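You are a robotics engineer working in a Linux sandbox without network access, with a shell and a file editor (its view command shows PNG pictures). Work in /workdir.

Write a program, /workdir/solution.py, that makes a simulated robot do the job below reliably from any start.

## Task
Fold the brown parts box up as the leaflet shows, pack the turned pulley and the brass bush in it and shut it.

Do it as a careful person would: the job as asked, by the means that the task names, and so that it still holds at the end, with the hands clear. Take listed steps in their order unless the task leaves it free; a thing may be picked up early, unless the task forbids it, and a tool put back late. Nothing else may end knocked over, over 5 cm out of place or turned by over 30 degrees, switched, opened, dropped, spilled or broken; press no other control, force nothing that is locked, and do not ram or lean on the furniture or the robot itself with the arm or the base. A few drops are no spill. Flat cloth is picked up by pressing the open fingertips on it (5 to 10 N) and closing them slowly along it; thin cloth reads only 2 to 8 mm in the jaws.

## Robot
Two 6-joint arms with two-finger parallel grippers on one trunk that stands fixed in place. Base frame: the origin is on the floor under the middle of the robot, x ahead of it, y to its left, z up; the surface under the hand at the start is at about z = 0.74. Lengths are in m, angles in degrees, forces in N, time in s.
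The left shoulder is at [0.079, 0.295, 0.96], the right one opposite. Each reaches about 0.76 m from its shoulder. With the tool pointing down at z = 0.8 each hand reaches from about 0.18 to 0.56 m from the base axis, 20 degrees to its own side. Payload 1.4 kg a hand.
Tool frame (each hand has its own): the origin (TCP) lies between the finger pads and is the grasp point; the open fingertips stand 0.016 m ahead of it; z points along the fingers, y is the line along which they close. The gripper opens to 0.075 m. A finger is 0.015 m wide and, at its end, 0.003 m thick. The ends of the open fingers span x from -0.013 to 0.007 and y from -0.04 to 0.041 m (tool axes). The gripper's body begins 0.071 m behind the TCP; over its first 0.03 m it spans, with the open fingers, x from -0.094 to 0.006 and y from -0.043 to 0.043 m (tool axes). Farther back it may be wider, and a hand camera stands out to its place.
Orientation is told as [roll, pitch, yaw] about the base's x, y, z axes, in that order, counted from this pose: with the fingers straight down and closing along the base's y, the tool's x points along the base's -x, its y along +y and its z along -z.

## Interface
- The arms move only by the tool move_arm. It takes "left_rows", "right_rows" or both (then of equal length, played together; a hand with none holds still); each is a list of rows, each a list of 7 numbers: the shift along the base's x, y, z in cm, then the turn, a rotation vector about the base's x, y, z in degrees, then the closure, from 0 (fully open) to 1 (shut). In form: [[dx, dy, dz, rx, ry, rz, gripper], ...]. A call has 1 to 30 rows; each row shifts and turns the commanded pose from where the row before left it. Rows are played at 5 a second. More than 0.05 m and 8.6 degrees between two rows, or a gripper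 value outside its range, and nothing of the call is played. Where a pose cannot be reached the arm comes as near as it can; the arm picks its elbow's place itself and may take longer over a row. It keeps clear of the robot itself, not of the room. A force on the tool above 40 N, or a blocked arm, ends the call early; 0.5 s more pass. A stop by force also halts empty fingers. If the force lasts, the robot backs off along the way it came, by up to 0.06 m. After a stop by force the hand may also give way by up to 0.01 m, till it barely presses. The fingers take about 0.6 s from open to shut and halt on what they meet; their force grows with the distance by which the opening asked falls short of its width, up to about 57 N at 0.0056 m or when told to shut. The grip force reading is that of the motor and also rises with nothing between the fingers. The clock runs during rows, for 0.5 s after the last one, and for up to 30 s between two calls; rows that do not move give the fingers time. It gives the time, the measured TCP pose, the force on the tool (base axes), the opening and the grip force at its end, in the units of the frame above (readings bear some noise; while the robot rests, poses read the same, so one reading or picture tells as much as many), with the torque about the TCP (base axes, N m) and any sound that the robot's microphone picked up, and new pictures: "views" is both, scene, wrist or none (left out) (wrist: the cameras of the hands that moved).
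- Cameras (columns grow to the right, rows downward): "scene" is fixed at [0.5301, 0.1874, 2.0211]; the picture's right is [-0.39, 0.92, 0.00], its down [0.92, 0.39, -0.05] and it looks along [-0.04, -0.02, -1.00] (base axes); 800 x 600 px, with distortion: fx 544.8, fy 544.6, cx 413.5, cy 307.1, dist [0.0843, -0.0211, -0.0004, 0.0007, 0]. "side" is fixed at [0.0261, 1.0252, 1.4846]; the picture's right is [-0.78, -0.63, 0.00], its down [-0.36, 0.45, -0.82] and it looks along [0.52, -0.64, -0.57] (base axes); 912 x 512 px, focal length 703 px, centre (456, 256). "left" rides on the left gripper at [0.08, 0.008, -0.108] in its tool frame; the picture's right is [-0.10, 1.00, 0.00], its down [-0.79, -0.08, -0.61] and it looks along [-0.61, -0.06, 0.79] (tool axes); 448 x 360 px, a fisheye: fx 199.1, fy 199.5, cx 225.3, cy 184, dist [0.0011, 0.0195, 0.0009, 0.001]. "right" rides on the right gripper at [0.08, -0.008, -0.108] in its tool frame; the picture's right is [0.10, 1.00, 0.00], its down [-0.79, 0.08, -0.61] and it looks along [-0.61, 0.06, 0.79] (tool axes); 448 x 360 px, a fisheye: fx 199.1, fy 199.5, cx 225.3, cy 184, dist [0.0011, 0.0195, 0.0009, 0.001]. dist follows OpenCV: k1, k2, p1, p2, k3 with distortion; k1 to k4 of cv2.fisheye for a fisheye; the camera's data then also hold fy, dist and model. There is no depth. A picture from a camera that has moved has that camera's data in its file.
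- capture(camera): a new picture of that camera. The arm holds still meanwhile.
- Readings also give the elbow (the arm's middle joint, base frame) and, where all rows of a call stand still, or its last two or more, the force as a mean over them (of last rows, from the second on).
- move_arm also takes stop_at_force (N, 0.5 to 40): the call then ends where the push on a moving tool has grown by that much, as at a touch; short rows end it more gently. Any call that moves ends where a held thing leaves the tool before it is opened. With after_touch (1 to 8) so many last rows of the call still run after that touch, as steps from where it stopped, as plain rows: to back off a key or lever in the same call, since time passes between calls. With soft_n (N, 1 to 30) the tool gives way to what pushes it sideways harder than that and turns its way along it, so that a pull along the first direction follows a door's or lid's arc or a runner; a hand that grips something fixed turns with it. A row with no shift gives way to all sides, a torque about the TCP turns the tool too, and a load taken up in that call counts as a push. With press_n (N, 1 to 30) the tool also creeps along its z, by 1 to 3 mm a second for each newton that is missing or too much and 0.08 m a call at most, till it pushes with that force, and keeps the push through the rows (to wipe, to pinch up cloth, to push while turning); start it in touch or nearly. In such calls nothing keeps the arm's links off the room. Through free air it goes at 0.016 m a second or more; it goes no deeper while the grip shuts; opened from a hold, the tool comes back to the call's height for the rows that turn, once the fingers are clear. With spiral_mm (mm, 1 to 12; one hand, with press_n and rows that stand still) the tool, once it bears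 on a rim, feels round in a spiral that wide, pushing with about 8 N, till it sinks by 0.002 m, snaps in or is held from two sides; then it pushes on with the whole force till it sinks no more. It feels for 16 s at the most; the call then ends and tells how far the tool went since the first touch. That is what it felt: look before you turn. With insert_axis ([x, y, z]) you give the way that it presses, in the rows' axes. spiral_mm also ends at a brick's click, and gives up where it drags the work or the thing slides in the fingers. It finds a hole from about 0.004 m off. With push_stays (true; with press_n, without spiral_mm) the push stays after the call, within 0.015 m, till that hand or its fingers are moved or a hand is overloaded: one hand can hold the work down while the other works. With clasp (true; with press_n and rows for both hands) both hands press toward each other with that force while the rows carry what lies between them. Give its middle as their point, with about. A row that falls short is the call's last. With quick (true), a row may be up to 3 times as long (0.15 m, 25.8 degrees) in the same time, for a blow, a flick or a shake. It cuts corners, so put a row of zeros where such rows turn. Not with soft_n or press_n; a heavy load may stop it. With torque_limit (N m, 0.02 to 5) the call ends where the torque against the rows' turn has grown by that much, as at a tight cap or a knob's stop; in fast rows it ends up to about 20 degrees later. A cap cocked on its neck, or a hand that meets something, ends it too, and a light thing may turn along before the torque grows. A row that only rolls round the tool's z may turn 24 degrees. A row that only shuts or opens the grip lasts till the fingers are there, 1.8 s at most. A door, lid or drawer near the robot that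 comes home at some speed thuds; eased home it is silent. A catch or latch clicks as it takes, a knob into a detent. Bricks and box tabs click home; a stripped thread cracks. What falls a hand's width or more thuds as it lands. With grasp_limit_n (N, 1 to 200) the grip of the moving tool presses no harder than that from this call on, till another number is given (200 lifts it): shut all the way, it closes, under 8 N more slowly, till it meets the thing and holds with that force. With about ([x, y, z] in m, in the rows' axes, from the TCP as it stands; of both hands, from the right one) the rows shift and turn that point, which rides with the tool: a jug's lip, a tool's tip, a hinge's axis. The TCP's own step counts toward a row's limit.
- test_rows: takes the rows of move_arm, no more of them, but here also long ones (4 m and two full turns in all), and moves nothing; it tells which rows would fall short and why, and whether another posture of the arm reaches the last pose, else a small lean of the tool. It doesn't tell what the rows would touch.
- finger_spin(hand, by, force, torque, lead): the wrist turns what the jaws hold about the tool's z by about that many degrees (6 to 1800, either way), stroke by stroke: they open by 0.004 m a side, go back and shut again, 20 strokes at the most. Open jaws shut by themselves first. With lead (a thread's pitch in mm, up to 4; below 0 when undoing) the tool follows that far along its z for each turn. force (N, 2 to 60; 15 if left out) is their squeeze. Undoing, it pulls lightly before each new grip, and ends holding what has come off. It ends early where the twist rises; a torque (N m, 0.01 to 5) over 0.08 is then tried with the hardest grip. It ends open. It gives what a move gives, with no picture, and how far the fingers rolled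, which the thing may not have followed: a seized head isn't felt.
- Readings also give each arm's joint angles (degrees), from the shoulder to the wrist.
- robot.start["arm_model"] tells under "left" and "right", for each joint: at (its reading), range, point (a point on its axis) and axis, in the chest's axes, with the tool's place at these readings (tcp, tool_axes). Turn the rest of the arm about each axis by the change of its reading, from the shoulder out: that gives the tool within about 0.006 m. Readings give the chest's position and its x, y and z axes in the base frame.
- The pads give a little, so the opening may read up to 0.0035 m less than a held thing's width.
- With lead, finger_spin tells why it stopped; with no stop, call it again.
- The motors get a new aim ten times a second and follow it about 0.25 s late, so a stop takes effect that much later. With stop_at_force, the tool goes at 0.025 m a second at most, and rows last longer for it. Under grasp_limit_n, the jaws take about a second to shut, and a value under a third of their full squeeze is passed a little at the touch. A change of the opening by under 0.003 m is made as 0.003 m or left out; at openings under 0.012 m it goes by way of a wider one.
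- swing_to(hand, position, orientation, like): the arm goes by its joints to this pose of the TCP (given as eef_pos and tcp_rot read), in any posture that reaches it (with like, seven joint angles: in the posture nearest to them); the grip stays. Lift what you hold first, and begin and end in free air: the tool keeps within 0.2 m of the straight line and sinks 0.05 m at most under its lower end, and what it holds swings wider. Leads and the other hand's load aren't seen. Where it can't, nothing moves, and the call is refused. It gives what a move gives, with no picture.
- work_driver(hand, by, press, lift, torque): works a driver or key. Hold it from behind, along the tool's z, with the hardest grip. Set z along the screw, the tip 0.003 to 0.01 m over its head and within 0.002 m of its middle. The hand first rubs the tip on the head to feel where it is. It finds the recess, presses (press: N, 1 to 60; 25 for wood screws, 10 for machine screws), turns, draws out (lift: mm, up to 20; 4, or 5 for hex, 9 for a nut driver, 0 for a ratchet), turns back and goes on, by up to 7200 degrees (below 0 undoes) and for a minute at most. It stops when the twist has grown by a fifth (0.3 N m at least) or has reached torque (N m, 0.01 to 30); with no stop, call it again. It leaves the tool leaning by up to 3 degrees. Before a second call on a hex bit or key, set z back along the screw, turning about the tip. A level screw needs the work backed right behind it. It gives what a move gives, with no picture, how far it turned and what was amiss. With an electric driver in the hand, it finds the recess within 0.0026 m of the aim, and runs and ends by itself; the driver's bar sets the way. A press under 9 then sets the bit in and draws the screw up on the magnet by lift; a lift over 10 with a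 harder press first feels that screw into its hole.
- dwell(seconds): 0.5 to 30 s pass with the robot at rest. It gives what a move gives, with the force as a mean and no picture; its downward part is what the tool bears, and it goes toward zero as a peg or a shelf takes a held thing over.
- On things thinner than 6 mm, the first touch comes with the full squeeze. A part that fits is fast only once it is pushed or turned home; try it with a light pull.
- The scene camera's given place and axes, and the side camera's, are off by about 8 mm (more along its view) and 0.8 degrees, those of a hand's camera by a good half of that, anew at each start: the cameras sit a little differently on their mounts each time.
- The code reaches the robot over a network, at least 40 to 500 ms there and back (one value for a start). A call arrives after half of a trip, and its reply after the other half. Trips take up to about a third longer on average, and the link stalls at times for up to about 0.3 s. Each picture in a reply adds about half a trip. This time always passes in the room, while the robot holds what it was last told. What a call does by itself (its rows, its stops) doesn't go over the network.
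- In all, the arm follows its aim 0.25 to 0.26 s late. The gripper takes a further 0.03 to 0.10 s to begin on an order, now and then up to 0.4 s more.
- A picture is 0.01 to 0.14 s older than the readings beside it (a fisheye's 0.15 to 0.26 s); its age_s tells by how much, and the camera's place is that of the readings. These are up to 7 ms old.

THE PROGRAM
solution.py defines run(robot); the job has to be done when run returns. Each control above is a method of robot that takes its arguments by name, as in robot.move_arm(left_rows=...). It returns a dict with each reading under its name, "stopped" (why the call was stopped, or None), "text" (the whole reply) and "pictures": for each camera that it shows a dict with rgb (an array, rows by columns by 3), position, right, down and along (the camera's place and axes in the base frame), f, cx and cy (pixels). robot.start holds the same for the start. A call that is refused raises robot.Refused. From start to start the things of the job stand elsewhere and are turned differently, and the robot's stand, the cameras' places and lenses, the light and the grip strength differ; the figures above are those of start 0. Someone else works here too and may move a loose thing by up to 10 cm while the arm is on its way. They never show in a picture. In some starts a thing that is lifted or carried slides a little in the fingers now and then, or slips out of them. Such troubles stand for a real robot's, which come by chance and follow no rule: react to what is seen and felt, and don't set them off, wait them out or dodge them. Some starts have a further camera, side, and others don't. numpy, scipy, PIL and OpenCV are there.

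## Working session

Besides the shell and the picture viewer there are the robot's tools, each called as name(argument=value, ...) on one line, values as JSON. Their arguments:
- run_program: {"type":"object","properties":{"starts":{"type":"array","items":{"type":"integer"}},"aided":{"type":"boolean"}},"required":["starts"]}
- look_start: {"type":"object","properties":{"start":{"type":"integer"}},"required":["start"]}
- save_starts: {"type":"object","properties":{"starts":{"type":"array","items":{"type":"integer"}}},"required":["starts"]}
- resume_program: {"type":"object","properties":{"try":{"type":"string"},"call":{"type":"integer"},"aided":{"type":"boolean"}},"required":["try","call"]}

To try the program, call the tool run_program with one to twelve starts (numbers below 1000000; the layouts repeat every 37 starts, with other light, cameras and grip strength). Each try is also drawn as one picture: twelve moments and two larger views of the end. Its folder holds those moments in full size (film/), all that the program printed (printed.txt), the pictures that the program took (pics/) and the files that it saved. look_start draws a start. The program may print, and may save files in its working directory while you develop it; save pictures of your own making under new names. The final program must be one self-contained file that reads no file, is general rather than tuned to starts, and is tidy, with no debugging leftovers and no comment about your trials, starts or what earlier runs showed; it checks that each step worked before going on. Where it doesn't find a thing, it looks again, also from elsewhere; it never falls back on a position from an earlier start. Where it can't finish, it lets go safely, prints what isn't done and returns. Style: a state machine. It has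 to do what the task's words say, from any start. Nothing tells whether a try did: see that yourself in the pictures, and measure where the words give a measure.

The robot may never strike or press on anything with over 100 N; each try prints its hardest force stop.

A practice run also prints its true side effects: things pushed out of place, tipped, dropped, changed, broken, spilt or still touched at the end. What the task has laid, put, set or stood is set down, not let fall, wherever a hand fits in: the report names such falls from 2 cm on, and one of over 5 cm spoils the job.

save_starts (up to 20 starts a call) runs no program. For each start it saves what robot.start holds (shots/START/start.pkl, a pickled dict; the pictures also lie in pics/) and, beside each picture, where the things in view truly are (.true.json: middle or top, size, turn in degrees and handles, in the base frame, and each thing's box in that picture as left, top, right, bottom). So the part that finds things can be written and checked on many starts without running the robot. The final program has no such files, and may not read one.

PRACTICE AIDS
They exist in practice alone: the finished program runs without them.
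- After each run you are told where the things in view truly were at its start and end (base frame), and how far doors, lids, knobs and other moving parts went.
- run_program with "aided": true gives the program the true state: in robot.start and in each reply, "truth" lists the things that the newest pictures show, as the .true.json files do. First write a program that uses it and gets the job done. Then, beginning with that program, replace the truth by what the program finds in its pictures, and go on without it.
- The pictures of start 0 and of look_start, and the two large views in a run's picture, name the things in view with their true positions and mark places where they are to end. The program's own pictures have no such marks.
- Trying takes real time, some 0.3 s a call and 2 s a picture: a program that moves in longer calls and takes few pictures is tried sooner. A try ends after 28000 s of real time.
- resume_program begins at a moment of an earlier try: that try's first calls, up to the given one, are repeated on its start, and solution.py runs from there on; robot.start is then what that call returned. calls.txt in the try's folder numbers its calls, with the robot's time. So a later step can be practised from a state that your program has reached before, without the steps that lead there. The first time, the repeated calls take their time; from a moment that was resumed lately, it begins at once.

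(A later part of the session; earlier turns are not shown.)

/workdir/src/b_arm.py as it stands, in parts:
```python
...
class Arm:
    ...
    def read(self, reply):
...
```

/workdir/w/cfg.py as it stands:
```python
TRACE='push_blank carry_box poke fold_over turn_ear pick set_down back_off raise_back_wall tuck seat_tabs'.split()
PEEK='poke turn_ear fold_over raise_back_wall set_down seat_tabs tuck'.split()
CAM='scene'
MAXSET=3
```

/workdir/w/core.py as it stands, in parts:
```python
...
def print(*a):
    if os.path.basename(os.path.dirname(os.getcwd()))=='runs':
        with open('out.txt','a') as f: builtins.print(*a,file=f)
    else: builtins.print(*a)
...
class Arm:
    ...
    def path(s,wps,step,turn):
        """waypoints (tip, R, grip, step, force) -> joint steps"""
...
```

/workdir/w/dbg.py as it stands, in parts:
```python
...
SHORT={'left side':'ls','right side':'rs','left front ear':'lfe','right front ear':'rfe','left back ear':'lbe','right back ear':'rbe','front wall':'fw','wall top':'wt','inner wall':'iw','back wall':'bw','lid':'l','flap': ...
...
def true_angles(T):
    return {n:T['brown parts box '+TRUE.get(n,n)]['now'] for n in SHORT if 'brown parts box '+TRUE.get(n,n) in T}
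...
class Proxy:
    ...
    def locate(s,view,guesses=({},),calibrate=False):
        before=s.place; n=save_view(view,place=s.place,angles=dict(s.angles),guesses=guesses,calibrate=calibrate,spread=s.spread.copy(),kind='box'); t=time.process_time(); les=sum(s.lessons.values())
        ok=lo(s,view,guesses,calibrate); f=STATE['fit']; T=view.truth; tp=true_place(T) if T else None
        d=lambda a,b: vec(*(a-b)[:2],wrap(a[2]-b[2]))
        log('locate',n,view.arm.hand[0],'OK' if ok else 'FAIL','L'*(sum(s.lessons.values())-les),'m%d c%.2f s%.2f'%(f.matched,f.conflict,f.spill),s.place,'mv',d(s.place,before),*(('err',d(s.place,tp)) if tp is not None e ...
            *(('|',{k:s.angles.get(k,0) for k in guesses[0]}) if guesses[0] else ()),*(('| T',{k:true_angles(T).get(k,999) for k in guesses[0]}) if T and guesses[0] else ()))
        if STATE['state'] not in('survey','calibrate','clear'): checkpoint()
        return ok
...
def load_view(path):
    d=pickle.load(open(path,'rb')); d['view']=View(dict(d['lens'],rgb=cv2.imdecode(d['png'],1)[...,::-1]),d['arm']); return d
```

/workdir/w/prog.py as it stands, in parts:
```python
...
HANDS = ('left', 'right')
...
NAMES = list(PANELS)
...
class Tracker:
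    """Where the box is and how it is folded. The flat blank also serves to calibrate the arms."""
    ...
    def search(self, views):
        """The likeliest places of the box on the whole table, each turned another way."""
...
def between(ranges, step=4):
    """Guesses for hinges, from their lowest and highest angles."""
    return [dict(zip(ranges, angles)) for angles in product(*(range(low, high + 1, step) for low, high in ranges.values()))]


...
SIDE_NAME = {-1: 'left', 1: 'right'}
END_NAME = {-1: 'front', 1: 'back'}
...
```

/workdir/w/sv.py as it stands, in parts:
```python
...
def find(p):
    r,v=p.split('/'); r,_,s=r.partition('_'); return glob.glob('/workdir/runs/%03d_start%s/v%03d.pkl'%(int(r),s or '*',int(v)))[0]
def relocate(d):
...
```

```bash
cd /workdir && cat src/d_track.py && cat w/dbg.py
```

```text
class Tracker:
    """Where the box is and how it is folded. The flat blank also serves to calibrate the arms."""

    LOOSE = np.array([20., 20, 5])
    NEARBY = grid(span(132, 12), span(132, 12), span(30, 5))
    CLOSE = grid(span(8, 4), span(8, 4), span(3, 1.5))
    ANYWHERE = grid(np.arange(200, 640, 20), np.arange(-260, 420, 20), np.arange(-180, 180, 8))

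    def __init__(self, arms):
        self.arms, self.place, self.angles = arms, None, {}
        self.spread = np.diag(np.r_[Arm.ERROR_SPREAD, Arm.ERROR_SPREAD, self.LOOSE] ** 2)
        self.anchor, self.lessons, self.foreign = None, Counter(), .08

    def search(self, views):
        """The likeliest places of the box on the whole table, each turned another way."""
        guess = vec(400, 100, -90) if self.place is None else self.place
        scores = sum(np.maximum(match_places(view, self.ANYWHERE, guess, self.angles), -.2) for view in views)
        places = []
        for place in self.ANYWHERE[np.argsort(-scores)[:2000]]:
            if all(abs(wrap(place[2] - known[2])) > 30 for known in places):
                places.append(place)
        return places[:3]

    def predict(self, arm, place):
        """The hand camera in the box frame, how it changes with the unknowns, and its scatter between views."""
        def camera(x):
            return in_box_frame(place + x[-3:], arm.camera(arm.joints, arm.backlash, arm.errors + x[:-3]))

        count = len(arm.errors)
        first = HANDS.index(arm.hand) * count
        now, H = camera(np.zeros(count + 3)), np.zeros((6, len(self.spread)))
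        for column, nudge in zip([*range(first, first + count), -3, -2, -1], .01 * np.eye(count + 3)):
            H[:, column] = camera_change(now, camera(nudge)) / .01
        joints = H[:, first:first + 6]
        return now, H, joints @ joints.T * .06 ** 2 + np.diag([.3] * 3 + [.05] * 3) ** 2

    def likeliest(self, view, place, guesses):
        """The guess at the hinges whose outline covers the most card and the least table, and its score."""
        scores = [Outline(view, in_box_frame(place, view.camera), {**self.angles, **guess}).support()
                  - 1.5 * sum(abs(angle - self.angles.get(name, 0)) for name, angle in guess.items()) for guess in guesses]
        return guesses[np.argmax(scores)], max(scores)

    def roughly(self, view, guesses):
        """The likeliest place and guess, sought from the expected hinges and from the expected place."""
        found = []
        for guess in {}, self.likeliest(view, self.place, guesses)[0]:
            place = self.place
            for offsets in self.NEARBY, self.CLOSE:
                scores = match_places(view, place + offsets, place, {**self.angles, **guess})
                place = place + offsets[np.argmax(scores - 1e-4 * distance(offsets, 0))]
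            found.append((place, *self.likeliest(view, place, guesses)))
            if not guesses[0]:
                break
        return max(found, key=lambda entry: entry[2])[:2]

    def locate(self, view, guesses=({},), calibrate=False):
        """Updates the place, and the hinges for which angles are guessed. False if the box doesn't show."""
        arm, (place, guess) = view.arm, self.roughly(view, guesses)
        camera, H, scatter = self.predict(arm, place)
        angles = {**self.angles, **guess}
        spread = H[:, :-3] @ self.spread[:-3, :-3] @ H[:, :-3].T + H[:, -3:] * self.LOOSE ** 2 @ H[:, -3:].T + scatter
        doubts = {**{name: 2 for name, angle in angles.items() if angle > 15}, **dict.fromkeys(guess, 8)}
        fit = fit_edges(view, camera, spread, angles, doubts, (16, 12, 8, 5, 3, 3) if calibrate else (8, 6, 4, 3, 3))
        if fit.matched < 40 or fit.conflict > self.foreign or fit.spill > .15:
            return False
        self.place = place + self.LOOSE ** 2 * (H[:, -3:].T @ np.linalg.solve(spread, fit.change))
        self.angles.update({name: fit.angles[name] for name in guess})
        if not calibrate:
            self.anchor = None
        elif fit.matched > 90:
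            self.learn(arm, (camera[0] + fit.change[:3], camera[1] @ rotation(fit.change[3:])), fit.spread[:6, :6])
        return True

    def learn(self, arm, seen, seen_spread):
        """A Kalman step on both arms' errors and the place where the blank has been lying."""
        for moved in self.anchor is None, True:
            if moved:
                self.anchor = self.place
                self.spread[-3:], self.spread[:, -3:] = 0, 0
                self.spread[-3:, -3:] = np.diag(self.LOOSE ** 2)
            camera, H, scatter = self.predict(arm, self.anchor)
            surprise, S = camera_change(camera, seen), H @ self.spread @ H.T + scatter + seen_spread
            if surprise @ np.linalg.solve(S, surprise) < 45:
                gain = self.spread @ H.T @ np.linalg.inv(S)
                self.spread -= gain @ S @ gain.T
                change = gain @ surprise
                for hand, part in zip(HANDS, np.split(change[:-3], 2)):
                    self.arms[hand].errors += part
                self.place = self.anchor = self.anchor + change[-3:]
                self.lessons[arm.hand] += 1
                return

    def points(self):
        return placed(self.place, card_points(self.angles))


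def between(ranges, step=4):
    """Guesses for hinges, from their lowest and highest angles."""
    return [dict(zip(ranges, angles)) for angles in product(*(range(low, high + 1, step) for low, high in ranges.values()))]


def camera_change(before, after):
    return np.r_[after[0] - before[0], turn_of(before[1].T @ after[1])]


# ---------------------------------------------------------------- the parts and the room

Part = namedtuple('Part', 'name height grip width flange bore rings chroma clarity slot')
PARTS = (Part('pulley', 17, 4, 54.5, 54.5, 3, (11, 20), (-.12, .09), .4, vec(-40, 3)),
         Part('bush', 18, 8.5, 37, 46.5, 7, (16,), (.17, 1), .2, vec(26, 3)))
PACKING_TILT = 15


def find_part(view, part, middle, reach, floor=0, allowed=None):
    """Looks for the part's dark bore in a ring of its metal. Gives its place and how clearly it shows."""
    cell, offsets = 1.5, span(reach + 24, 1.5)
    points = grid(offsets, offsets, [0]) + vec(*middle[:2], floor + part.height)
    colours = sample(view.rgb, view.project(points)).reshape(len(offsets), len(offsets), 3)
    colours = cv2.GaussianBlur(colours, (0, 0), .8)
    light = colours.mean(2)
    metal = light * ((chroma(colours) > part.chroma[0]) & (chroma(colours) < part.chroma[1]))
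    ring = np.sort([np.roll(metal, (round(radius * cos(angle) / cell), round(radius * sin(angle) / cell)), (0, 1))
                    for radius in part.rings for angle in range(0, 360, 30)], 0)[1]
    bore = cv2.GaussianBlur(light, (0, 0), part.bore / cell / 2)
    clarity = ((ring - bore) / (ring + .25)).ravel() * (abs(points - vec(*middle[:2]))[:, :2].max(1) <= reach)
    if allowed:
        clarity *= allowed(points)
    best = np.argmax(clarity)
    darkness = np.maximum(ring.ravel()[best] - light.ravel(), 0) * (norm(points - points[best]) < 2 * part.bore) + 1e-9
    return (darkness @ points / darkness.sum()) * (1, 1, 0), clarity[best]


class Room:
    """A map of the table: how far its top goes and where the leaflet stands."""

    CELL, CORNER, SHAPE, LEAFLET_HEIGHT = 10, np.array([100, -750]), (80, 165), 270

    def __init__(self):
        self.cells = np.c_[grid(*map(np.arange, self.SHAPE)) * self.CELL + self.CORNER, np.zeros(np.prod(self.SHAPE))]
        self.inside, self.apart = np.full(self.SHAPE, 100.), np.full(self.SHAPE, 500.)

    def draw(self, views, box_place):
        def disc(mm):
            return cv2.getStructuringElement(cv2.MORPH_ELLIPSE, (mm // self.CELL,) * 2)

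        bare, paper = np.zeros((2,) + self.SHAPE, np.uint8)
        for view in views:
            colours = sample(view.rgb, view.project(self.cells[:, None] + grid(span(3, 3), span(3, 3), [0])))
            light, green = colours.mean(2), colours[..., 1] / (colours.sum(2) + .01) - 1 / 3
            grey = (abs(chroma(colours).mean(1)) < .03) & (abs(green.mean(1)) < .015) & (np.ptp(light, axis=1) < .2)
            grey &= (light.mean(1) > .62) & (light.mean(1) < 1.3)
            bare |= cv2.morphologyEx(grey.reshape(self.SHAPE).astype(np.uint8), cv2.MORPH_OPEN, disc(50))
            paper |= ((light.max(1) > 1.05) & (chroma(colours).min(1) < .1) & ~grey).reshape(self.SHAPE)
        card = on_blank(BLANK, (self.cells - vec(*box_place[:2])) @ about_z(box_place[2])).reshape(self.SHAPE) >= 0
        pieces = ndimage.label(bare | cv2.dilate(card.astype(np.uint8), disc(90)))[0]
        bare = ((bare > 0) & (pieces == np.bincount(pieces[card]).argmax())) | card
        top = cv2.fillConvexPoly(np.zeros(self.SHAPE, np.uint8), cv2.convexHull(np.argwhere(bare)[:, ::-1]), 1)
        self.inside = ndimage.distance_transform_edt(np.pad(top, 1))[1:-1, 1:-1] * self.CELL
        hidden = cv2.morphologyEx((~bare).astype(np.uint8) & cv2.dilate(paper, disc(70)), cv2.MORPH_OPEN, disc(70))
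        pieces, count = ndimage.label(hidden & top)
        sizes = ndimage.sum(paper, pieces, range(1, count + 1))
        if count and max(sizes) * self.CELL ** 2 > 80 * 80:
            self.apart = ndimage.distance_transform_edt(pieces != 1 + np.argmax(sizes)) * self.CELL

    def lookup(self, cells, points):
        index = np.rint((points[..., :2] - self.CORNER) / self.CELL).astype(int)
        return cells[np.clip(index[..., 0], 0, self.SHAPE[0] - 1), np.clip(index[..., 1], 0, self.SHAPE[1] - 1)]

    def on_table(self, points):
        """How far points are from the table's edges."""
        return self.lookup(self.inside, points)

    def from_leaflet(self, points):
        above = points[..., 2] - self.LEAFLET_HEIGHT
        return np.hypot(self.lookup(self.apart, points), np.maximum(above, 0))

    def gap(self, balls):
        return (self.from_leaflet(balls) - RADII).min(-1)


"""dev harness: logs, truth comparison, checkpoints"""
import sys,os,pickle,time,shutil,json,traceback,functools
import numpy as np, cv2
import prog
from prog import *
CFG={}
exec(open('/workdir/w/cfg.py').read(),CFG)
OUT=None; STATE=dict(calls=0,time=0.,truth={},depth=0,job=None,nview=0)
SHORT={'left side':'ls','right side':'rs','left front ear':'lfe','right front ear':'rfe','left back ear':'lbe','right back ear':'rbe','front wall':'fw','wall top':'wt','inner wall':'iw','back wall':'bw','lid':'l','flap':'fl','left wing':'lw','right wing':'rw'}
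TRUE={'flap':'lid flap','left wing':'left lid wing','right wing':'right lid wing'}
def log(*a):
    OUT.write('%4d %6.1f '%(STATE['calls'],STATE['time'])+' '*STATE['depth']+' '.join(fmt(x) for x in a)+'\n'); OUT.flush()
def fmt(x):
    if isinstance(x,np.ndarray): return '['+' '.join('%.1f'%v for v in x.ravel()[:9])+']'
    if isinstance(x,(float,np.floating)): return '%.1f'%x
    if isinstance(x,Fold): return x.name
    if isinstance(x,Part): return x.name
    if isinstance(x,Pose): return fmt(x.at)
    if isinstance(x,dict): return ' '.join('%s%.0f'%(SHORT.get(k,k),v) for k,v in x.items() if abs(v)>1.5)
    if isinstance(x,list) and len(x)>3: return '[..%d]'%len(x)
    if isinstance(x,(tuple,list)): return '('+','.join(fmt(v) for v in x)+')'
    return str(x)
def true_place(T):
    b=T.get('brown parts box')
    if not b: return None
    c=np.array(b['centre'][:2]); y=np.radians(b['yaw'])
    P=[T['brown parts box '+n]['centre'][:2] for n in ('lid','inner wall','back wall','wall top','front wall','lid flap') if 'brown parts box '+n in T]+[c]
    P=np.array(P); yaw=b['yaw']
    if len(P)>2:
        u,s,v=np.linalg.svd(P-P.mean(0)); Y_=v[0]
        if Y_@np.array([-np.sin(y),np.cos(y)])<0: Y_=-Y_
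        y2=np.degrees(np.arctan2(-Y_[0],Y_[1]))
        if abs(wrap(y2-yaw))<.7: yaw=y2
    return np.r_[c*1e3,yaw]
def true_angles(T):
    return {n:T['brown parts box '+TRUE.get(n,n)]['now'] for n in SHORT if 'brown parts box '+TRUE.get(n,n) in T}
def true_parts(T):
    return {k:np.array(T[n]['centre'])*1e3-TABLE_TOP for k,n in (('pulley','turned pulley'),('bush','brass bush')) if n in T}
class Proxy:
    def __init__(s,r): s.r=r; s.start=r.start; s.Refused=r.Refused; s.aided='truth' in r.start
    def __getattr__(s,name):
        def call(**k):
            STATE['calls']+=1
            try: rep=getattr(s.r,name)(**k)
            except s.r.Refused as e:
                log('REFUSED',name,e); raise
            STATE['time']=rep.get('time',STATE['time']); STATE['reply']=rep
            if name=='capture' and 'truth' in rep: STATE['truth']={t['name']:t for t in rep['truth']}
            if rep.get('stopped'): log('STOPPED',rep['stopped'])
            for line in rep['text'].splitlines():
                if line.startswith('heard') or 'out of reach' in line: log('TEXT',line[:200])
            return rep
        return call
def peek(label='',cam='scene'):
    job=STATE['job']; r=job.rig.robot
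    if not r.aided and cam=='scene' : return
    if cam=='side' and CFG.get('NOSIDE'): cam='scene'
    r.capture(camera=cam); T=STATE['truth']
    if T:
        now=dict(true_angles(T)); old=STATE.setdefault('shown',{}); new={k:v for k,v in now.items() if abs(v-old.get(k,0))>=1}; old.update(new)
        tp=true_place(T); tilt=T.get('brown parts box',{}).get('tilt'); moved=tp is not None and distance(tp,STATE.get('shownplace',tp+9))>1.4
        if moved: STATE['shownplace']=tp
        log('TRUE',label,tp if moved else '','tilt%d'%tilt if tilt else '',' '.join('%s%.0f'%(SHORT[k],v) for k,v in new.items()),*[k[0]+fmt(v) for k,v in true_parts(T).items() if STATE['state'] in('pack','clear')])
def traced(cls,name,after=None,quiet=False):
    f=getattr(cls,name)
    @functools.wraps(f)
    def g(self,*a,**k):
        if not quiet: log(name,*a)
        STATE['depth']+=1
        try:
            res=f(self,*a,**k)
            if after: after(self,res,*a,**k)
            return res
        finally: STATE['depth']-=1
    setattr(cls,name,g)
def save_view(view,**extra):
    STATE['nview']+=1
    lens={k:v for k,v in view.lens.items() if k!='rgb'}
    pickle.dump(dict(lens=lens,png=cv2.imencode('.png',view.lens['rgb'][...,::-1])[1],arm=view.arm,truth=getattr(view,'truth',None),**extra),open('v%03d.pkl'%STATE['nview'],'wb'))
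    return 'v%d'%STATE['nview']
def checkpoint():
    s,state=STATE['job'],STATE['state']
    robot,s.rig.robot=s.rig.robot,None; views,s.views=s.views,(s.views if state in('survey','calibrate','clear') else [])
    pickle.dump((s,state,STATE['calls']),open('s_%d.pkl'%(STATE['calls']),'wb')); s.rig.robot,s.views=robot,views
def install():
    vi=View.__init__
    def view_init(s,*a,**k): vi(s,*a,**k); s.truth=STATE['truth']
    View.__init__=view_init
    fe=prog.fit_edges
    def fit(*a,**k): STATE['fit']=fe(*a,**k); return STATE['fit']
    prog.fit_edges=fit
    lo=Tracker.locate
    def locate(s,view,guesses=({},),calibrate=False):
        before=s.place; n=save_view(view,place=s.place,angles=dict(s.angles),guesses=guesses,calibrate=calibrate,spread=s.spread.copy(),kind='box'); t=time.process_time(); les=sum(s.lessons.values())
        ok=lo(s,view,guesses,calibrate); f=STATE['fit']; T=view.truth; tp=true_place(T) if T else None
        d=lambda a,b: vec(*(a-b)[:2],wrap(a[2]-b[2]))
        log('locate',n,view.arm.hand[0],'OK' if ok else 'FAIL','L'*(sum(s.lessons.values())-les),'m%d c%.2f s%.2f'%(f.matched,f.conflict,f.spill),s.place,'mv',d(s.place,before),*(('err',d(s.place,tp)) if tp is not None else ()),
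            *(('|',{k:s.angles.get(k,0) for k in guesses[0]}) if guesses[0] else ()),*(('| T',{k:true_angles(T).get(k,999) for k in guesses[0]}) if T and guesses[0] else ()))
        if STATE['state'] not in('survey','calibrate','clear'): checkpoint()
        return ok
    Tracker.locate=locate
    sp=Hands.spot_part
    fp=prog.find_part
    def find_part_(*a,**k): STATE['part']=fp(*a,**k); return STATE['part']
    prog.find_part=find_part_
    def spot_part(s,view,part,*a,**k):
        at=sp(s,view,part,*a,**k); n=save_view(view,kind='part',part=part.name,args=a); tp=true_parts(view.truth or {}).get(part.name); best,cl=STATE['part'][:2]
        log('spot',n,part,'OK' if at is not None else 'none','%.2f'%cl,best[:2],*(('err',(best-tp)[:2]) if tp is not None else ()))
        return at
    Hands.spot_part=spot_part
    for name in CFG.get('TRACE',()):
        if hasattr(Job,name): traced(Job,name,after=(lambda s,res,*a,n=name,**k: peek(n)) if name in CFG.get('PEEK',()) else None)
    if CFG.get('GO'):
        def after(s,res,hand,*poses,**k):
            if STATE.get('state') in CFG['GO']:
                p=poses[-1]; r=STATE['reply']
                log('go',hand[0],p.at,'miss',s.tip(hand,p.point)-p.at,*(('rot',turn_of(about_z(-s.box.place[2])@s.arms[hand].measured().turn@p.turn.T)) if CFG.get('ROT') else ()),'op',s.arms[hand].opening,'/%.0f'%r[hand+'_finger_force'],'F',np.array(r[hand+'_contact_force'])@about_z(s.box.place[2]))
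                if STATE.get('state') in CFG.get('PEEKGO',()): peek(cam=CFG.get('CAM','scene'))
        traced(Job,'go',after=after,quiet=True)
        go=Job.go
        def split(s,hand,*poses,**k):
            if CFG.get('SPLIT') and CFG['SPLIT'](STATE['state'],hand,sys._getframe(1).f_code.co_name):
                for p in poses[:-1]: go(s,hand,p,**{a:b for a,b in k.items() if a!='rest'})
                return go(s,hand,poses[-1],**k)
            return go(s,hand,*poses,**k)
        Job.go=split
    en=Job.enter
    def enter(s,state):
        STATE['state']=state; STATE['depth']=0
        checkpoint(); robot=s.rig.robot
        log('=====',state)
        if state==CFG.get('STOP'): peek('stop'); return 'done'
        try: return en(s,state)
        except (Setback,robot.Refused) as e:
            tb=traceback.extract_tb(e.__traceback__)
            log('SETBACK',e,'@',' '.join('%s:%d'%(f.name,f.lineno) for f in tb if f.filename.endswith('prog.py'))); peek('setback',CFG.get('CAM','scene'))
            if sum(s.setbacks.values())>=CFG.get('MAXSET',99): return 'done'
            raise
    Job.enter=enter
    if 'patch' in CFG: CFG['patch'](sys.modules[__name__])
def run(robot):
    global OUT
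    OUT=open('out.txt','w'); shutil.copy('/workdir/w/prog.py','prog_used.txt'); install(); t0=time.time()
    robot=Proxy(robot); STATE['truth']={t['name']:t for t in robot.start.get('truth',[])}; STATE['time']=robot.start.get('time',0)
    if CFG.get('RESUME'):
        job,state,STATE['calls']=pickle.load(open(CFG['RESUME'],'rb')); job.rig.robot=robot; state=CFG.get('STATE') or state
        if 'left_tcp_rot' in robot.start:
            for arm in job.arms.values(): arm.read(robot.start)
        job.__dict__.setdefault('near_misses',Counter()); job.box.__dict__.setdefault('foreign',.08)
        if job.planner: job.planner=Planner(job.rig,job.room)
    else: job,state=Job(robot),'survey'
    STATE['job']=job; STATE['state']=state
    try:
        if 'script' in CFG: CFG['script'](job,sys.modules[__name__])
        else: job.run(state)
    except Exception: log('CRASH',traceback.format_exc()); print(traceback.format_exc()[-400:])
    log('END setbacks',str(dict(job.setbacks)),'real %.0f s cpu %.0f s'%(time.time()-t0,time.process_time()))
def load_view(path):
    d=pickle.load(open(path,'rb')); d['view']=View(dict(d['lens'],rgb=cv2.imdecode(d['png'],1)[...,::-1]),d['arm']); return d
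```

```bash
cd /workdir && cat src/c_view.py
```

```text
# ---------------------------------------------------------------- pictures

class View:
    """A picture, balanced so that the table top is grey of brightness 1, and where it was taken from."""

    BROWN, DARK = .125, .55

    def __init__(self, picture, arm=None):
        self.lens, self.arm = picture, copy(arm)
        self.fisheye = picture.get('model') == 'fisheye'
        self.camera = stated_camera(picture)
        self.refresh()
        self.rgb = picture['rgb'].astype(np.float32)
        self.rgb /= self.table_colour()
        self.light = self.rgb.mean(2)
        self.chroma = chroma(self.rgb)
        self.brown = (self.chroma > self.BROWN) & (self.light > .2)
        self.votes = np.where(self.brown, 1, np.where(self.light > self.DARK, -1, 0)).astype(np.float32)

    def refresh(self):
        """Takes a hand camera's pose from its arm's latest calibration."""
        if self.arm:
            self.camera = self.arm.camera(self.arm.joints, self.arm.backlash)
        return self

    def table_colour(self):
        pixels = self.project(grid(np.arange(200, 720, 8), np.arange(-380, 560, 8), [0]))
        colours = sample(self.rgb, pixels)
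        beyond_fingers = pixels[:, 1] < self.lens['cy'] - 25 if self.fisheye else True
        lit = colours.mean(1) > 25
        colours = colours[lit & beyond_fingers if np.sum(lit & beyond_fingers) > 200 else lit]
        if len(colours) < 30:
            return np.full(3, 110, np.float32)
        colours = colours[chroma(colours) < np.percentile(chroma(colours), 15) + .05]
        level = np.log(colours.mean(1))
        steps = np.linspace(*np.percentile(level, [30, 95]), 20)
        usual = steps[np.argmax((abs(level - steps[:, None]) < .15).sum(1))]
        return np.median(colours[abs(level - usual) < .15], 0)

    def project(self, points, camera=None):
        position, R = camera or self.camera
        x, y, z = np.moveaxis((points - position) @ R, -1, 0)
        k = self.lens.get('dist')
        if self.fisheye:
            r = np.hypot(x, y) + 1e-9
            angle = np.arctan2(r, z)
            a2 = angle * angle
            scale = angle * (1 + a2 * (k[0] + a2 * (k[1] + a2 * (k[2] + a2 * k[3])))) / r
            u, v = x * scale, y * scale
        else:
            u, v = x / np.maximum(z, 1), y / np.maximum(z, 1)
            if k is not None:
                r2 = np.minimum(u * u + v * v, 1.5)
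                scale = 1 + r2 * (k[0] + r2 * (k[1] + r2 * k[4]))
                u, v = (u * scale + 2 * k[2] * u * v + k[3] * (r2 + 2 * u * u),
                        v * scale + 2 * k[3] * u * v + k[2] * (r2 + 2 * v * v))
        f = self.lens['f']
        return np.clip(np.stack([f * u + self.lens['cx'], self.lens.get('fy', f) * v + self.lens['cy']], -1), -3e3, 3e3)


def chroma(rgb):
    return (rgb[..., 0] - rgb[..., 2]) / (rgb.sum(-1) + .05)


def sample(image, pixels):
    """What an image holds at these pixels; 0 outside it."""
    flat = pixels.reshape(-1, 2).astype(np.float32)
    padded = np.pad(flat, ((0, -len(flat) % 1024), (0, 0))).reshape(-1, 1024, 2)
    values = cv2.remap(image, padded, None, cv2.INTER_LINEAR).reshape((-1,) + image.shape[2:])
    return values[:len(flat)].reshape(pixels.shape[:-1] + image.shape[2:])


# ---------------------------------------------------------------- finding the box in a picture

def rim_of_blank():
    """Points along the outline of each panel, with the outward direction (none at corners) and the panel."""
    rows = []
    for number, panel in enumerate(PANELS.values()):
        following = np.roll(panel.outline, -1, 0)
        sense = np.sign(np.sum(panel.outline[:, 0] * following[:, 1] - panel.outline[:, 1] * following[:, 0]))
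        for a, b in zip(panel.outline, following):
            out = cross(vec(*(b - a)), Z) * sense / norm(b - a)
            count = max(1, round(norm(b - a) / 5))
            rows += [[*(a + (b - a) * k / count), CARD / 2, *(out * (k > 0)), number] for k in range(count)]
    rows = np.array(rows)
    return rows[:, :3], rows[:, 3:6], rows[:, 6].astype(int)


RIM, RIM_OUT, RIM_PANEL = rim_of_blank()


class Outline:
    """How the box looks from a camera given in the box frame."""

    def __init__(self, view, camera, angles):
        frames = [panel_frame(name, angles) for name in NAMES]
        R, shift = (np.array(part)[RIM_PANEL] for part in zip(*frames))
        middle, self.face = dot(R, RIM[:, None]) + shift, R[..., 2]
        self.points = middle + self.face * np.sign(dot(camera[0] - middle, self.face))[:, None] * CARD / 2
        self.out = dot(R, RIM_OUT[:, None])
        self.view, self.camera = view, camera
        self.pixels = view.project(self.points, camera)

    def shadow(self):
        """The pixels that the card covers."""
        mask = np.zeros(self.view.light.shape, np.uint8)
        for number in range(len(NAMES)):
            cv2.fillPoly(mask, [np.rint(self.pixels[RIM_PANEL == number] * 16).astype(np.int32)], 255, shift=4)
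        return mask

    def contour(self):
        """Which points lie on the card's outer contour, and the contour's normals in the picture."""
        along = self.view.project(self.points + cross(self.out, self.face), self.camera) - self.pixels
        normal = along[:, ::-1] * (1, -1) / (norm(along)[:, None] + 1e-9)
        outward = dot(self.view.project(self.points + self.out, self.camera) - self.pixels, normal)
        normal *= np.sign(outward)[:, None]
        beyond = sample(self.shadow(), self.pixels[:, None] + normal[:, None] * np.array([[1.6], [3], [6]]))
        return (abs(outward) > .12) & (beyond.max(1) < 128), normal

    def support(self):
        return float(self.view.votes[self.shadow() > 0].sum())

    def conflict(self):
        """The share of the covered pixels that show something other than card."""
        votes = self.view.votes[cv2.erode(self.shadow(), np.ones((3, 3))) > 0]
        return np.sum(votes < 0) / (np.sum(votes != 0) + 1)

    def spill(self):
        """The share of the contour beyond which the picture still shows card."""
        usable, normal = self.contour()
        votes = sample(self.view.votes, self.pixels[:, None] + normal[:, None] * np.array([[3], [6]]))[usable].min(1)
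        return np.sum(votes > .5) / (np.sum(abs(votes) > .5) + 1)


def in_box_frame(place, camera):
    R = about_z(place[2])
    return (camera[0] - vec(*place[:2])) @ R, R.T @ camera[1]


def match_places(view, places, guess, angles):
    """How well the picture agrees with the box being at each of these places."""
    outline = Outline(view, in_box_frame(guess, view.camera), angles)
    ring = (outline.points + 14 * outline.out)[outline.contour()[0]][::3]
    card = card_points(angles, 28)
    points, wanted = np.vstack([card, ring]), np.r_[np.ones(len(card)), -np.ones(len(ring))].astype(np.float32)
    scores = []
    for some in np.array_split(places, len(places) // 2000 + 1):
        votes = sample(view.votes, view.project(placed(some, points))) * wanted
        scores.append(np.where(votes < 0, 2.5 * votes, votes).sum(1))
    return np.concatenate(scores) / len(points)


def find_edges(view, pixels, normal, reach):
    """Where the brown ends along each normal, within reach, and whether that is a clear edge."""
    offsets = np.arange(-reach - 4, reach + 4.1, .5)
    beside = normal[:, None, None, ::-1] * (1, -1) * np.array([[-1.5], [0], [1.5]])
    colours = sample(view.rgb, pixels[:, None, None] + offsets[:, None, None] * normal[:, None, None] + beside).mean(2)
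    light, warmth, brown = colours.mean(2), colours[..., 0] - colours[..., 2], chroma(colours) > view.BROWN

    def at(profile, shift):
        return profile[:, 8 + shift:len(offsets) - 8 + shift]

    inner = at(light, -5)
    drop = (at(warmth, -2) - at(warmth, 2)) / (inner + .05)
    drop *= at(brown, -4) & at(brown, -7) & ~at(brown, 8) & (at(light, 8) > .45) & (inner > .2)
    best = np.argmax(drop, 1)
    rows, peak = np.arange(len(best)), np.clip(best, 1, drop.shape[1] - 2)
    before, top, after = drop[rows, peak - 1], drop[rows, peak], drop[rows, peak + 1]
    finer = np.clip((before - after) / np.minimum(before + after - 2 * top, -1e-6), -1, 1) / 4
    return offsets[8 + peak] + finer, (top > .15) & (best == peak)


Fit = namedtuple('Fit', 'change spread angles matched conflict spill')


def fit_edges(view, camera, camera_spread, angles, doubts, reaches):
    """Corrects the camera's pose in the box frame and the doubted hinge angles till the edges match."""
    def outline_at(x):
        return Outline(view, (camera[0] + x[:3], camera[1] @ rotation(x[3:6])), angles_at(x))

    def angles_at(x):
        return {**angles, **{name: angles.get(name, 0) + change for name, change in zip(doubts, x[6:])}}

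    x = np.zeros(6 + len(doubts))
    prior = np.diag(np.r_[np.zeros(6), [doubt ** -2. for doubt in doubts.values()]])
    prior[:6, :6] = np.linalg.inv(camera_spread)
    for reach in reaches:
        outline = outline_at(x)
        usable, normal = outline.contour()
        miss, clear = find_edges(view, outline.pixels, normal, reach)
        used = usable & clear
        if used.sum() < 25:
            return Fit(x[:6], camera_spread, angles, 0, 1, 1)
        miss = miss[used]
        J = np.stack([dot(outline_at(x + nudge).pixels - outline.pixels, normal)[used] / .05
                      for nudge in .05 * np.eye(len(x))], 1)
        change = np.zeros(len(x))
        for _ in range(6):
            left = miss - J @ change
            scale = max(.5, 1.5 * np.median(abs(left)))
            weighted = J.T / (4 * (scale ** 2 + left ** 2))
            information = weighted @ J + prior
            change = np.linalg.solve(information, weighted @ miss - prior @ x)
        x = x + change
    outline = outline_at(x)
    return Fit(x[:6], np.linalg.inv(information), angles_at(x), np.sum(abs(left) < 1), outline.conflict(), outline.spill())
```

```bash
cd /workdir && cat w/reg.py; cat w/oo; cat w/sm; D=runs/089_start34; grep -n "=====\|SETBACK" $D/out.txt | head -30; awk '/===== ears/{f=1} f' $D/out.txt | head -50 | cut -c1-170
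```

```text
"""regression over saved box views: reg.py first_run [last_run]"""
import sys,os,glob; sys.path.insert(0,'/workdir/w'); os.chdir('/workdir')
os.environ['OMP_NUM_THREADS']='1'
from dbg import *
from sv import relocate
from multiprocessing import Pool
def one(p):
    try: d=load_view(p)
    except Exception as e: return None
    if d['kind']!='box' or not d['truth']: return None
    tp=true_place(d['truth'])
    if tp is None: return None
    fits=[]; fe=prog.fit_edges
    def f(*a): r=fe(*a); fits.append(r); return r
    prog.fit_edges=f
    t=Tracker({h:d['arm'] for h in HANDS}); t.place=d['place']; t.angles=dict(d['angles']); t.spread=d['spread'].copy(); t.foreign=.2 if d['angles'].get('back wall',0)>30 else .08
    ok=t.locate(d['view'],d['guesses']); prog.fit_edges=fe; r=fits[-1]; T=true_angles(d['truth'])
    e=t.place-tp; e[2]=wrap(e[2])
    return p[5:].replace('_start','_').replace('v','').replace('.pkl',''),ok,r.matched,r.conflict,r.spill,e,{k:(r.angles.get(k,0),T.get(k,999)) for k in d['guesses'][0]},bool(d['angles']),distance(d['place'],tp)
if __name__=='__main__':
    a=int(sys.argv[1]); b=int(sys.argv[2]) if len(sys.argv)>2 else 9999
    ps=[p for p in sorted(glob.glob('runs/*/v*.pkl')) if a<=int(p[5:8])<=b]
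    R=[r for r in Pool(os.cpu_count()).map(one,ps,4) if r]; pickle.dump(R,open('/tmp/reg.pkl','wb'))
    print(len(R),'views; ok',sum(r[1] for r in R))
    good=[r for r in R if r[1] and distance(r[5],0)<16]
    print('spill pct',np.percentile([r[4] for r in good],[50,90,99,100]).round(2),'matched',np.percentile([r[2] for r in good],[0,1,10,50]))
    for p,ok,m,c,s,e,g,folded_,prior in R:
        if not folded_ and (not ok or distance(e,0)<30) and s<.2: continue
        bad=any(abs(x-y)>7 and y!=999 for x,y in g.values()) or distance(e,0)>16
        if bad or not ok or s>.2: print(p,'OK' if ok else 'FAIL','m%d c%.2f s%.2f'%(m,c,s),fmt(e),' '.join('%s%.0f/%.0f'%(SHORT[k],*v) for k,v in g.items()))
#!/bin/bash
# compact: joins TRUE lines to the line before, hides plain OK locates
cd /workdir; d=${D:-$(ls -d runs/* | tail -1)}; echo "== $d"
grep -vE "locate v[0-9]+ . OK L? m[0-9]+ c0.0[0-4] s0.[01][0-9] [^|]*$" $d/out.txt | sed -E 's/^ *([0-9]+) +[0-9.]+ +/\1 /; s/ +/ /g' | awk '/^[0-9]+ TRUE/{sub(/^[0-9]+ TRUE/,""); printf " >%s",$0; next}{printf "\n%s",$0}' | cut -c1-${W:-220} | tail -${1:-200}; echo; date +%H:%M
#!/usr/bin/env python3
"""summary of the last n runs: setbacks, failed looks, stops"""
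import sys,glob,re
n=int(sys.argv[1]) if len(sys.argv)>1 else 1
for d in sorted(glob.glob('/workdir/runs/*'))[-n:]:
    try: L=open(d+'/out.txt').read().splitlines()
    except OSError: print(d,'no log'); continue
    st=[l.split()[-1] for l in L if '=====' in l]
    cnt=lambda k:sum(k in l for l in L)
    print(d[14:],'last',st[-1] if st else '-','push',cnt(' push_blank '),'carry',cnt(' carry_box '),'seat',sum('seat_tabs' in l and 'TRUE' not in l for l in L),'FAIL',cnt(' FAIL '),' '.join(L[-1].split()[:2]),L[-1][L[-1].find('real'):])
    state=''
    for k,l in enumerate(L):
        if '=====' in l: state=l.split()[-1]
        if re.search('SETBACK|STOPPED|CRASH|REFUSED|thud|out of reach',l) and not (state=='roll' and 'held thing' in l):
            print('   ',l.split()[0],state,re.sub(r'enter:\d+ ','',' '.join(l.split()[2:]).replace('; the commanded pose is now the measured one',''))[:170], '>'+' '.join(L[k+1].split()[4:])[:70] if 'SETBACK' in l and k+1<len(L) and 'TRUE' in L[k+1] else '')
1:   0    0.0 ===== survey
8:  11   15.0 ===== calibrate
17:  29   64.6 ===== clear
32:  61  119.1 ===== place
70: 151  329.0 ===== sides
85: 202  449.7 ===== ears
93: 220  479.9 SETBACK the right arm fell short @ enter:1648 ears:1745 turn_ear:1518 approach:1388 look:1366 fly:1340 fly:938 play:874
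97: 228  495.9 ===== ears
102: 236  513.1 SETBACK the right arm fell short @ enter:1648 ears:1745 turn_ear:1518 approach:1388 look:1366 fly:1340 fly:938 play:874
106: 244  529.2 ===== ears
111: 252  546.3 SETBACK the right arm fell short @ enter:1648 ears:1745 turn_ear:1518 approach:1388 look:1366 fly:1340 fly:938 play:874
115: 260  562.4 ===== ears
120: 268  579.2 SETBACK the right arm fell short @ enter:1648 ears:1745 turn_ear:1518 approach:1388 look:1366 fly:1340 fly:938 play:874
 202  449.7 ===== ears
 202  449.7 carry_box [385.0 40.0 -90.0]
 205  454.3  locate v58 l OK  m95 c0.02 s0.02 [374.4 33.1 275.9] mv [-0.4 0.7 -0.2] err [11.4 1.1 0.4]
 212  464.7  locate v59 l OK  m130 c0.01 s0.00 [384.5 42.4 270.3] mv [-0.5 2.4 0.3] err [12.5 1.4 0.9]
 212  464.7 turn_ear 1 -1
 215  469.7  locate v60 l OK  m132 c0.01 s0.00 [385.6 42.0 270.4] mv [1.1 -0.4 0.0] err [13.6 1.0 0.9]
 218  476.2  locate v61 r FAIL  m0 c1.00 s1.00 [385.6 42.0 270.4] mv [0.0 0.0 0.0] err [13.6 1.0 0.9]
 219  479.1  TEXT right hand out of reach, approached as far as the arm can: row 9 (row 9: the arm would meet the other arm; short by 0.006 m and 1.0 degrees)
 220  479.9 SETBACK the right arm fell short @ enter:1648 ears:1745 turn_ear:1518 approach:1388 look:1366 fly:1340 fly:938 play:874
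 221  479.9 TRUE setback [372.0 41.0 -90.5]  
 221  479.9 back_off
 223  483.4  TEXT left hand out of reach, approached as far as the arm can: row 2 (row 2: the arm would meet the other arm; short by 0.013 m and 1.0 degrees)
 228  495.9 ===== ears
 228  495.9 turn_ear 1 -1
 231  502.9  locate v62 l OK  m134 c0.02 s0.00 [384.9 41.9 270.4] mv [-0.8 -0.1 0.0] err [13.9 0.9 0.7]
 234  509.4  locate v63 r FAIL  m0 c1.00 s1.00 [384.9 41.9 270.4] mv [0.0 0.0 0.0] err [13.9 0.9 0.7]
 235  512.3  TEXT right hand out of reach, approached as far as the arm can: row 9 (row 9: the arm would meet the other arm; short by 0.007 m and 2.0 degrees)
 236  513.1 SETBACK the right arm fell short @ enter:1648 ears:1745 turn_ear:1518 approach:1388 look:1366 fly:1340 fly:938 play:874
 237  513.1 TRUE setback   
 237  513.1 back_off
 239  516.6  TEXT left hand out of reach, approached as far as the arm can: row 2 (row 2: the arm would meet the other arm; short by 0.015 m and 1.0 degrees)
 244  529.2 ===== ears
 244  529.2 turn_ear 1 -1
 247  536.1  locate v64 l OK  m135 c0.01 s0.01 [384.8 41.8 270.5] mv [-0.1 -0.2 0.1] err [13.8 0.8 0.8]
 250  542.6  locate v65 r FAIL  m0 c1.00 s1.00 [384.8 41.8 270.5] mv [0.0 0.0 0.0] err [13.8 0.8 0.8]
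 251  545.5  TEXT right hand out of reach, approached as far as the arm can: row 9 (row 9: the arm would meet the other arm; short by 0.008 m and 2.0 degrees)
 252  546.3 SETBACK the right arm fell short @ enter:1648 ears:1745 turn_ear:1518 approach:1388 look:1366 fly:1340 fly:938 play:874
 253  546.3 TRUE setback   
 253  546.3 back_off
 255  549.8  TEXT left hand out of reach, approached as far as the arm can: row 2 (row 2: the arm would meet the other arm; short by 0.007 m and 1.0 degrees)
 260  562.4 ===== ears
 260  562.4 turn_ear 1 -1
 263  569.2  locate v66 l OK  m133 c0.01 s0.01 [383.9 42.1 270.7] mv [-0.8 0.4 0.2] err [12.9 0.1 0.9]
 266  575.7  locate v67 r FAIL  m0 c1.00 s1.00 [383.9 42.1 270.7] mv [0.0 0.0 0.0] err [12.9 0.1 0.9]
 267  578.3  TEXT right hand out of reach, approached as far as the arm can: row 8 (row 8: the arm would meet the other arm; short by 0.007 m and 1.0 degrees)
 268  579.2 SETBACK the right arm fell short @ enter:1648 ears:1745 turn_ear:1518 approach:1388 look:1366 fly:1340 fly:938 play:874
 269  579.2 TRUE setback [371.0 42.0 -90.2]  
 269  579.2 END setbacks {'ears': 3} real 354 s cpu 54 s
```

```bash
cd /workdir && python3 w/sv.py 89_34/61 89_34/60 89_24/5 89_24/6 && cat > w/t21.py <<'E'
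import sys,os,glob,re; sys.path.insert(0,'/workdir/w'); os.chdir('/workdir')
os.environ['OMP_NUM_THREADS']='1'
from dbg import *
for D in sys.argv[1:]:
    L=open(D+'/out.txt').read(); L=L[L.index('===== ears'):]; L=L[:L.find('===== front_wall')]
    ear=None
    for l in L.splitlines():
        m=re.search(r'turn_ear (-?1) (-?1)',l)
        if m: ear='%s %s ear'%(SIDE_NAME[int(m[1])],END_NAME[int(m[2])])
        m=re.search(r'locate v(\d+)',l)
        if not m or not ear: continue
        d=load_view(D+'/v%03d.pkl'%int(m[1])); T=true_angles(d['truth']); out=[]
        for name in [n for n in NAMES if 'ear' in n]:
            t=Tracker({h:d['arm'] for h in HANDS}); t.place=d['place']; t.angles=dict(d['angles']); t.spread=d['spread'].copy(); t.angles[name]=30
            ok=t.locate(d['view'],between({name:(-24,112)},8))
            out.append('%s%s %s/%.0f'%('*' if name==ear else '',SHORT[name],'%.0f'%t.angles[name] if ok else '--',T.get(name,999)))
        print(D[-6:],m[1],d['arm'].hand[0],'  '.join(out))
E
python3 w/t21.py runs/087_start1 runs/089_start13
```

```text
89_34/61 False 0 1.00 [385.6 42.0 270.4] ls85 lfe-20 lbe-20 rs86 rfe-20 rbe-20 | T ls87 rs87 rfe-14 lbe-13 rbe-14 cam [312.3 -278.0 236.3]
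89_34/60 True 132 0.01 [385.6 42.0 270.4] ls86 lfe-20 lbe-20 rs86 rfe-20 rbe-20 | T ls87 rs87 lfe-13 rfe-14 lbe-13 rbe-14 cam [-180.6 143.1 197.0]
89_24/5 True 141 0.02 [288.5 189.7 -104.4]  | T  cam [606.0 78.9 350.2]
89_24/6 True 191 0.03 [288.2 189.1 -104.5]  | T  cam [-39.9 -64.2 372.4]
start1 56 l lfe 24/-13  lbe 32/-13  *rfe -17/-18  rbe 24/-18
start1 57 r lfe -17/999  lbe 32/-13  *rfe -8/-18  rbe 32/-18
start1 58 r lfe -13/999  lbe -17/-13  *rfe 32/44  rbe 32/-18
start1 59 l lfe -14/-13  lbe -13/-13  rfe 88/83  *rbe -18/-18
start1 60 r lfe 32/-13  lbe -15/-13  rfe 32/83  *rbe 33/-18
start1 61 r *lfe -14/999  lbe 5/-13  rfe 33/83  rbe 32/88
start1 62 l *lfe 32/-13  lbe 32/-13  rfe 62/999  rbe 32/88
start1 63 l *lfe 32/44  lbe 32/999  rfe 80/83  rbe 82/88
start1 64 r lfe 80/83  *lbe -13/-13  rfe 32/83  rbe 32/88
start1 65 l lfe 32/83  *lbe 32/-13  rfe 32/83  rbe 83/88
tart13 50 l lfe 38/-13  lbe -13/-13  *rfe -16/-18  rbe -25/-18
tart13 51 r lfe -17/999  lbe 32/-13  *rfe 32/-18  rbe 32/-18
tart13 52 r lfe -14/999  lbe -15/-13  *rfe 32/44  rbe 32/-18
tart13 53 l lfe -13/-13  lbe 32/-13  rfe 88/83  *rbe -17/-18
tart13 54 r lfe 32/-13  lbe -15/-13  rfe 32/83  *rbe 32/-18
tart13 55 r *lfe -13/999  lbe 23/-13  rfe 33/83  rbe 32/88
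tart13 56 l *lfe 32/-13  lbe 32/-13  rfe 59/999  rbe 32/88
tart13 57 l *lfe 32/44  lbe 32/999  rfe 80/83  rbe 82/88
tart13 58 r lfe 88/82  *lbe -11/-13  rfe 32/83  rbe 32/88
tart13 59 l lfe 32/82  *lbe 32/-13  rfe 32/83  rbe 83/88
```

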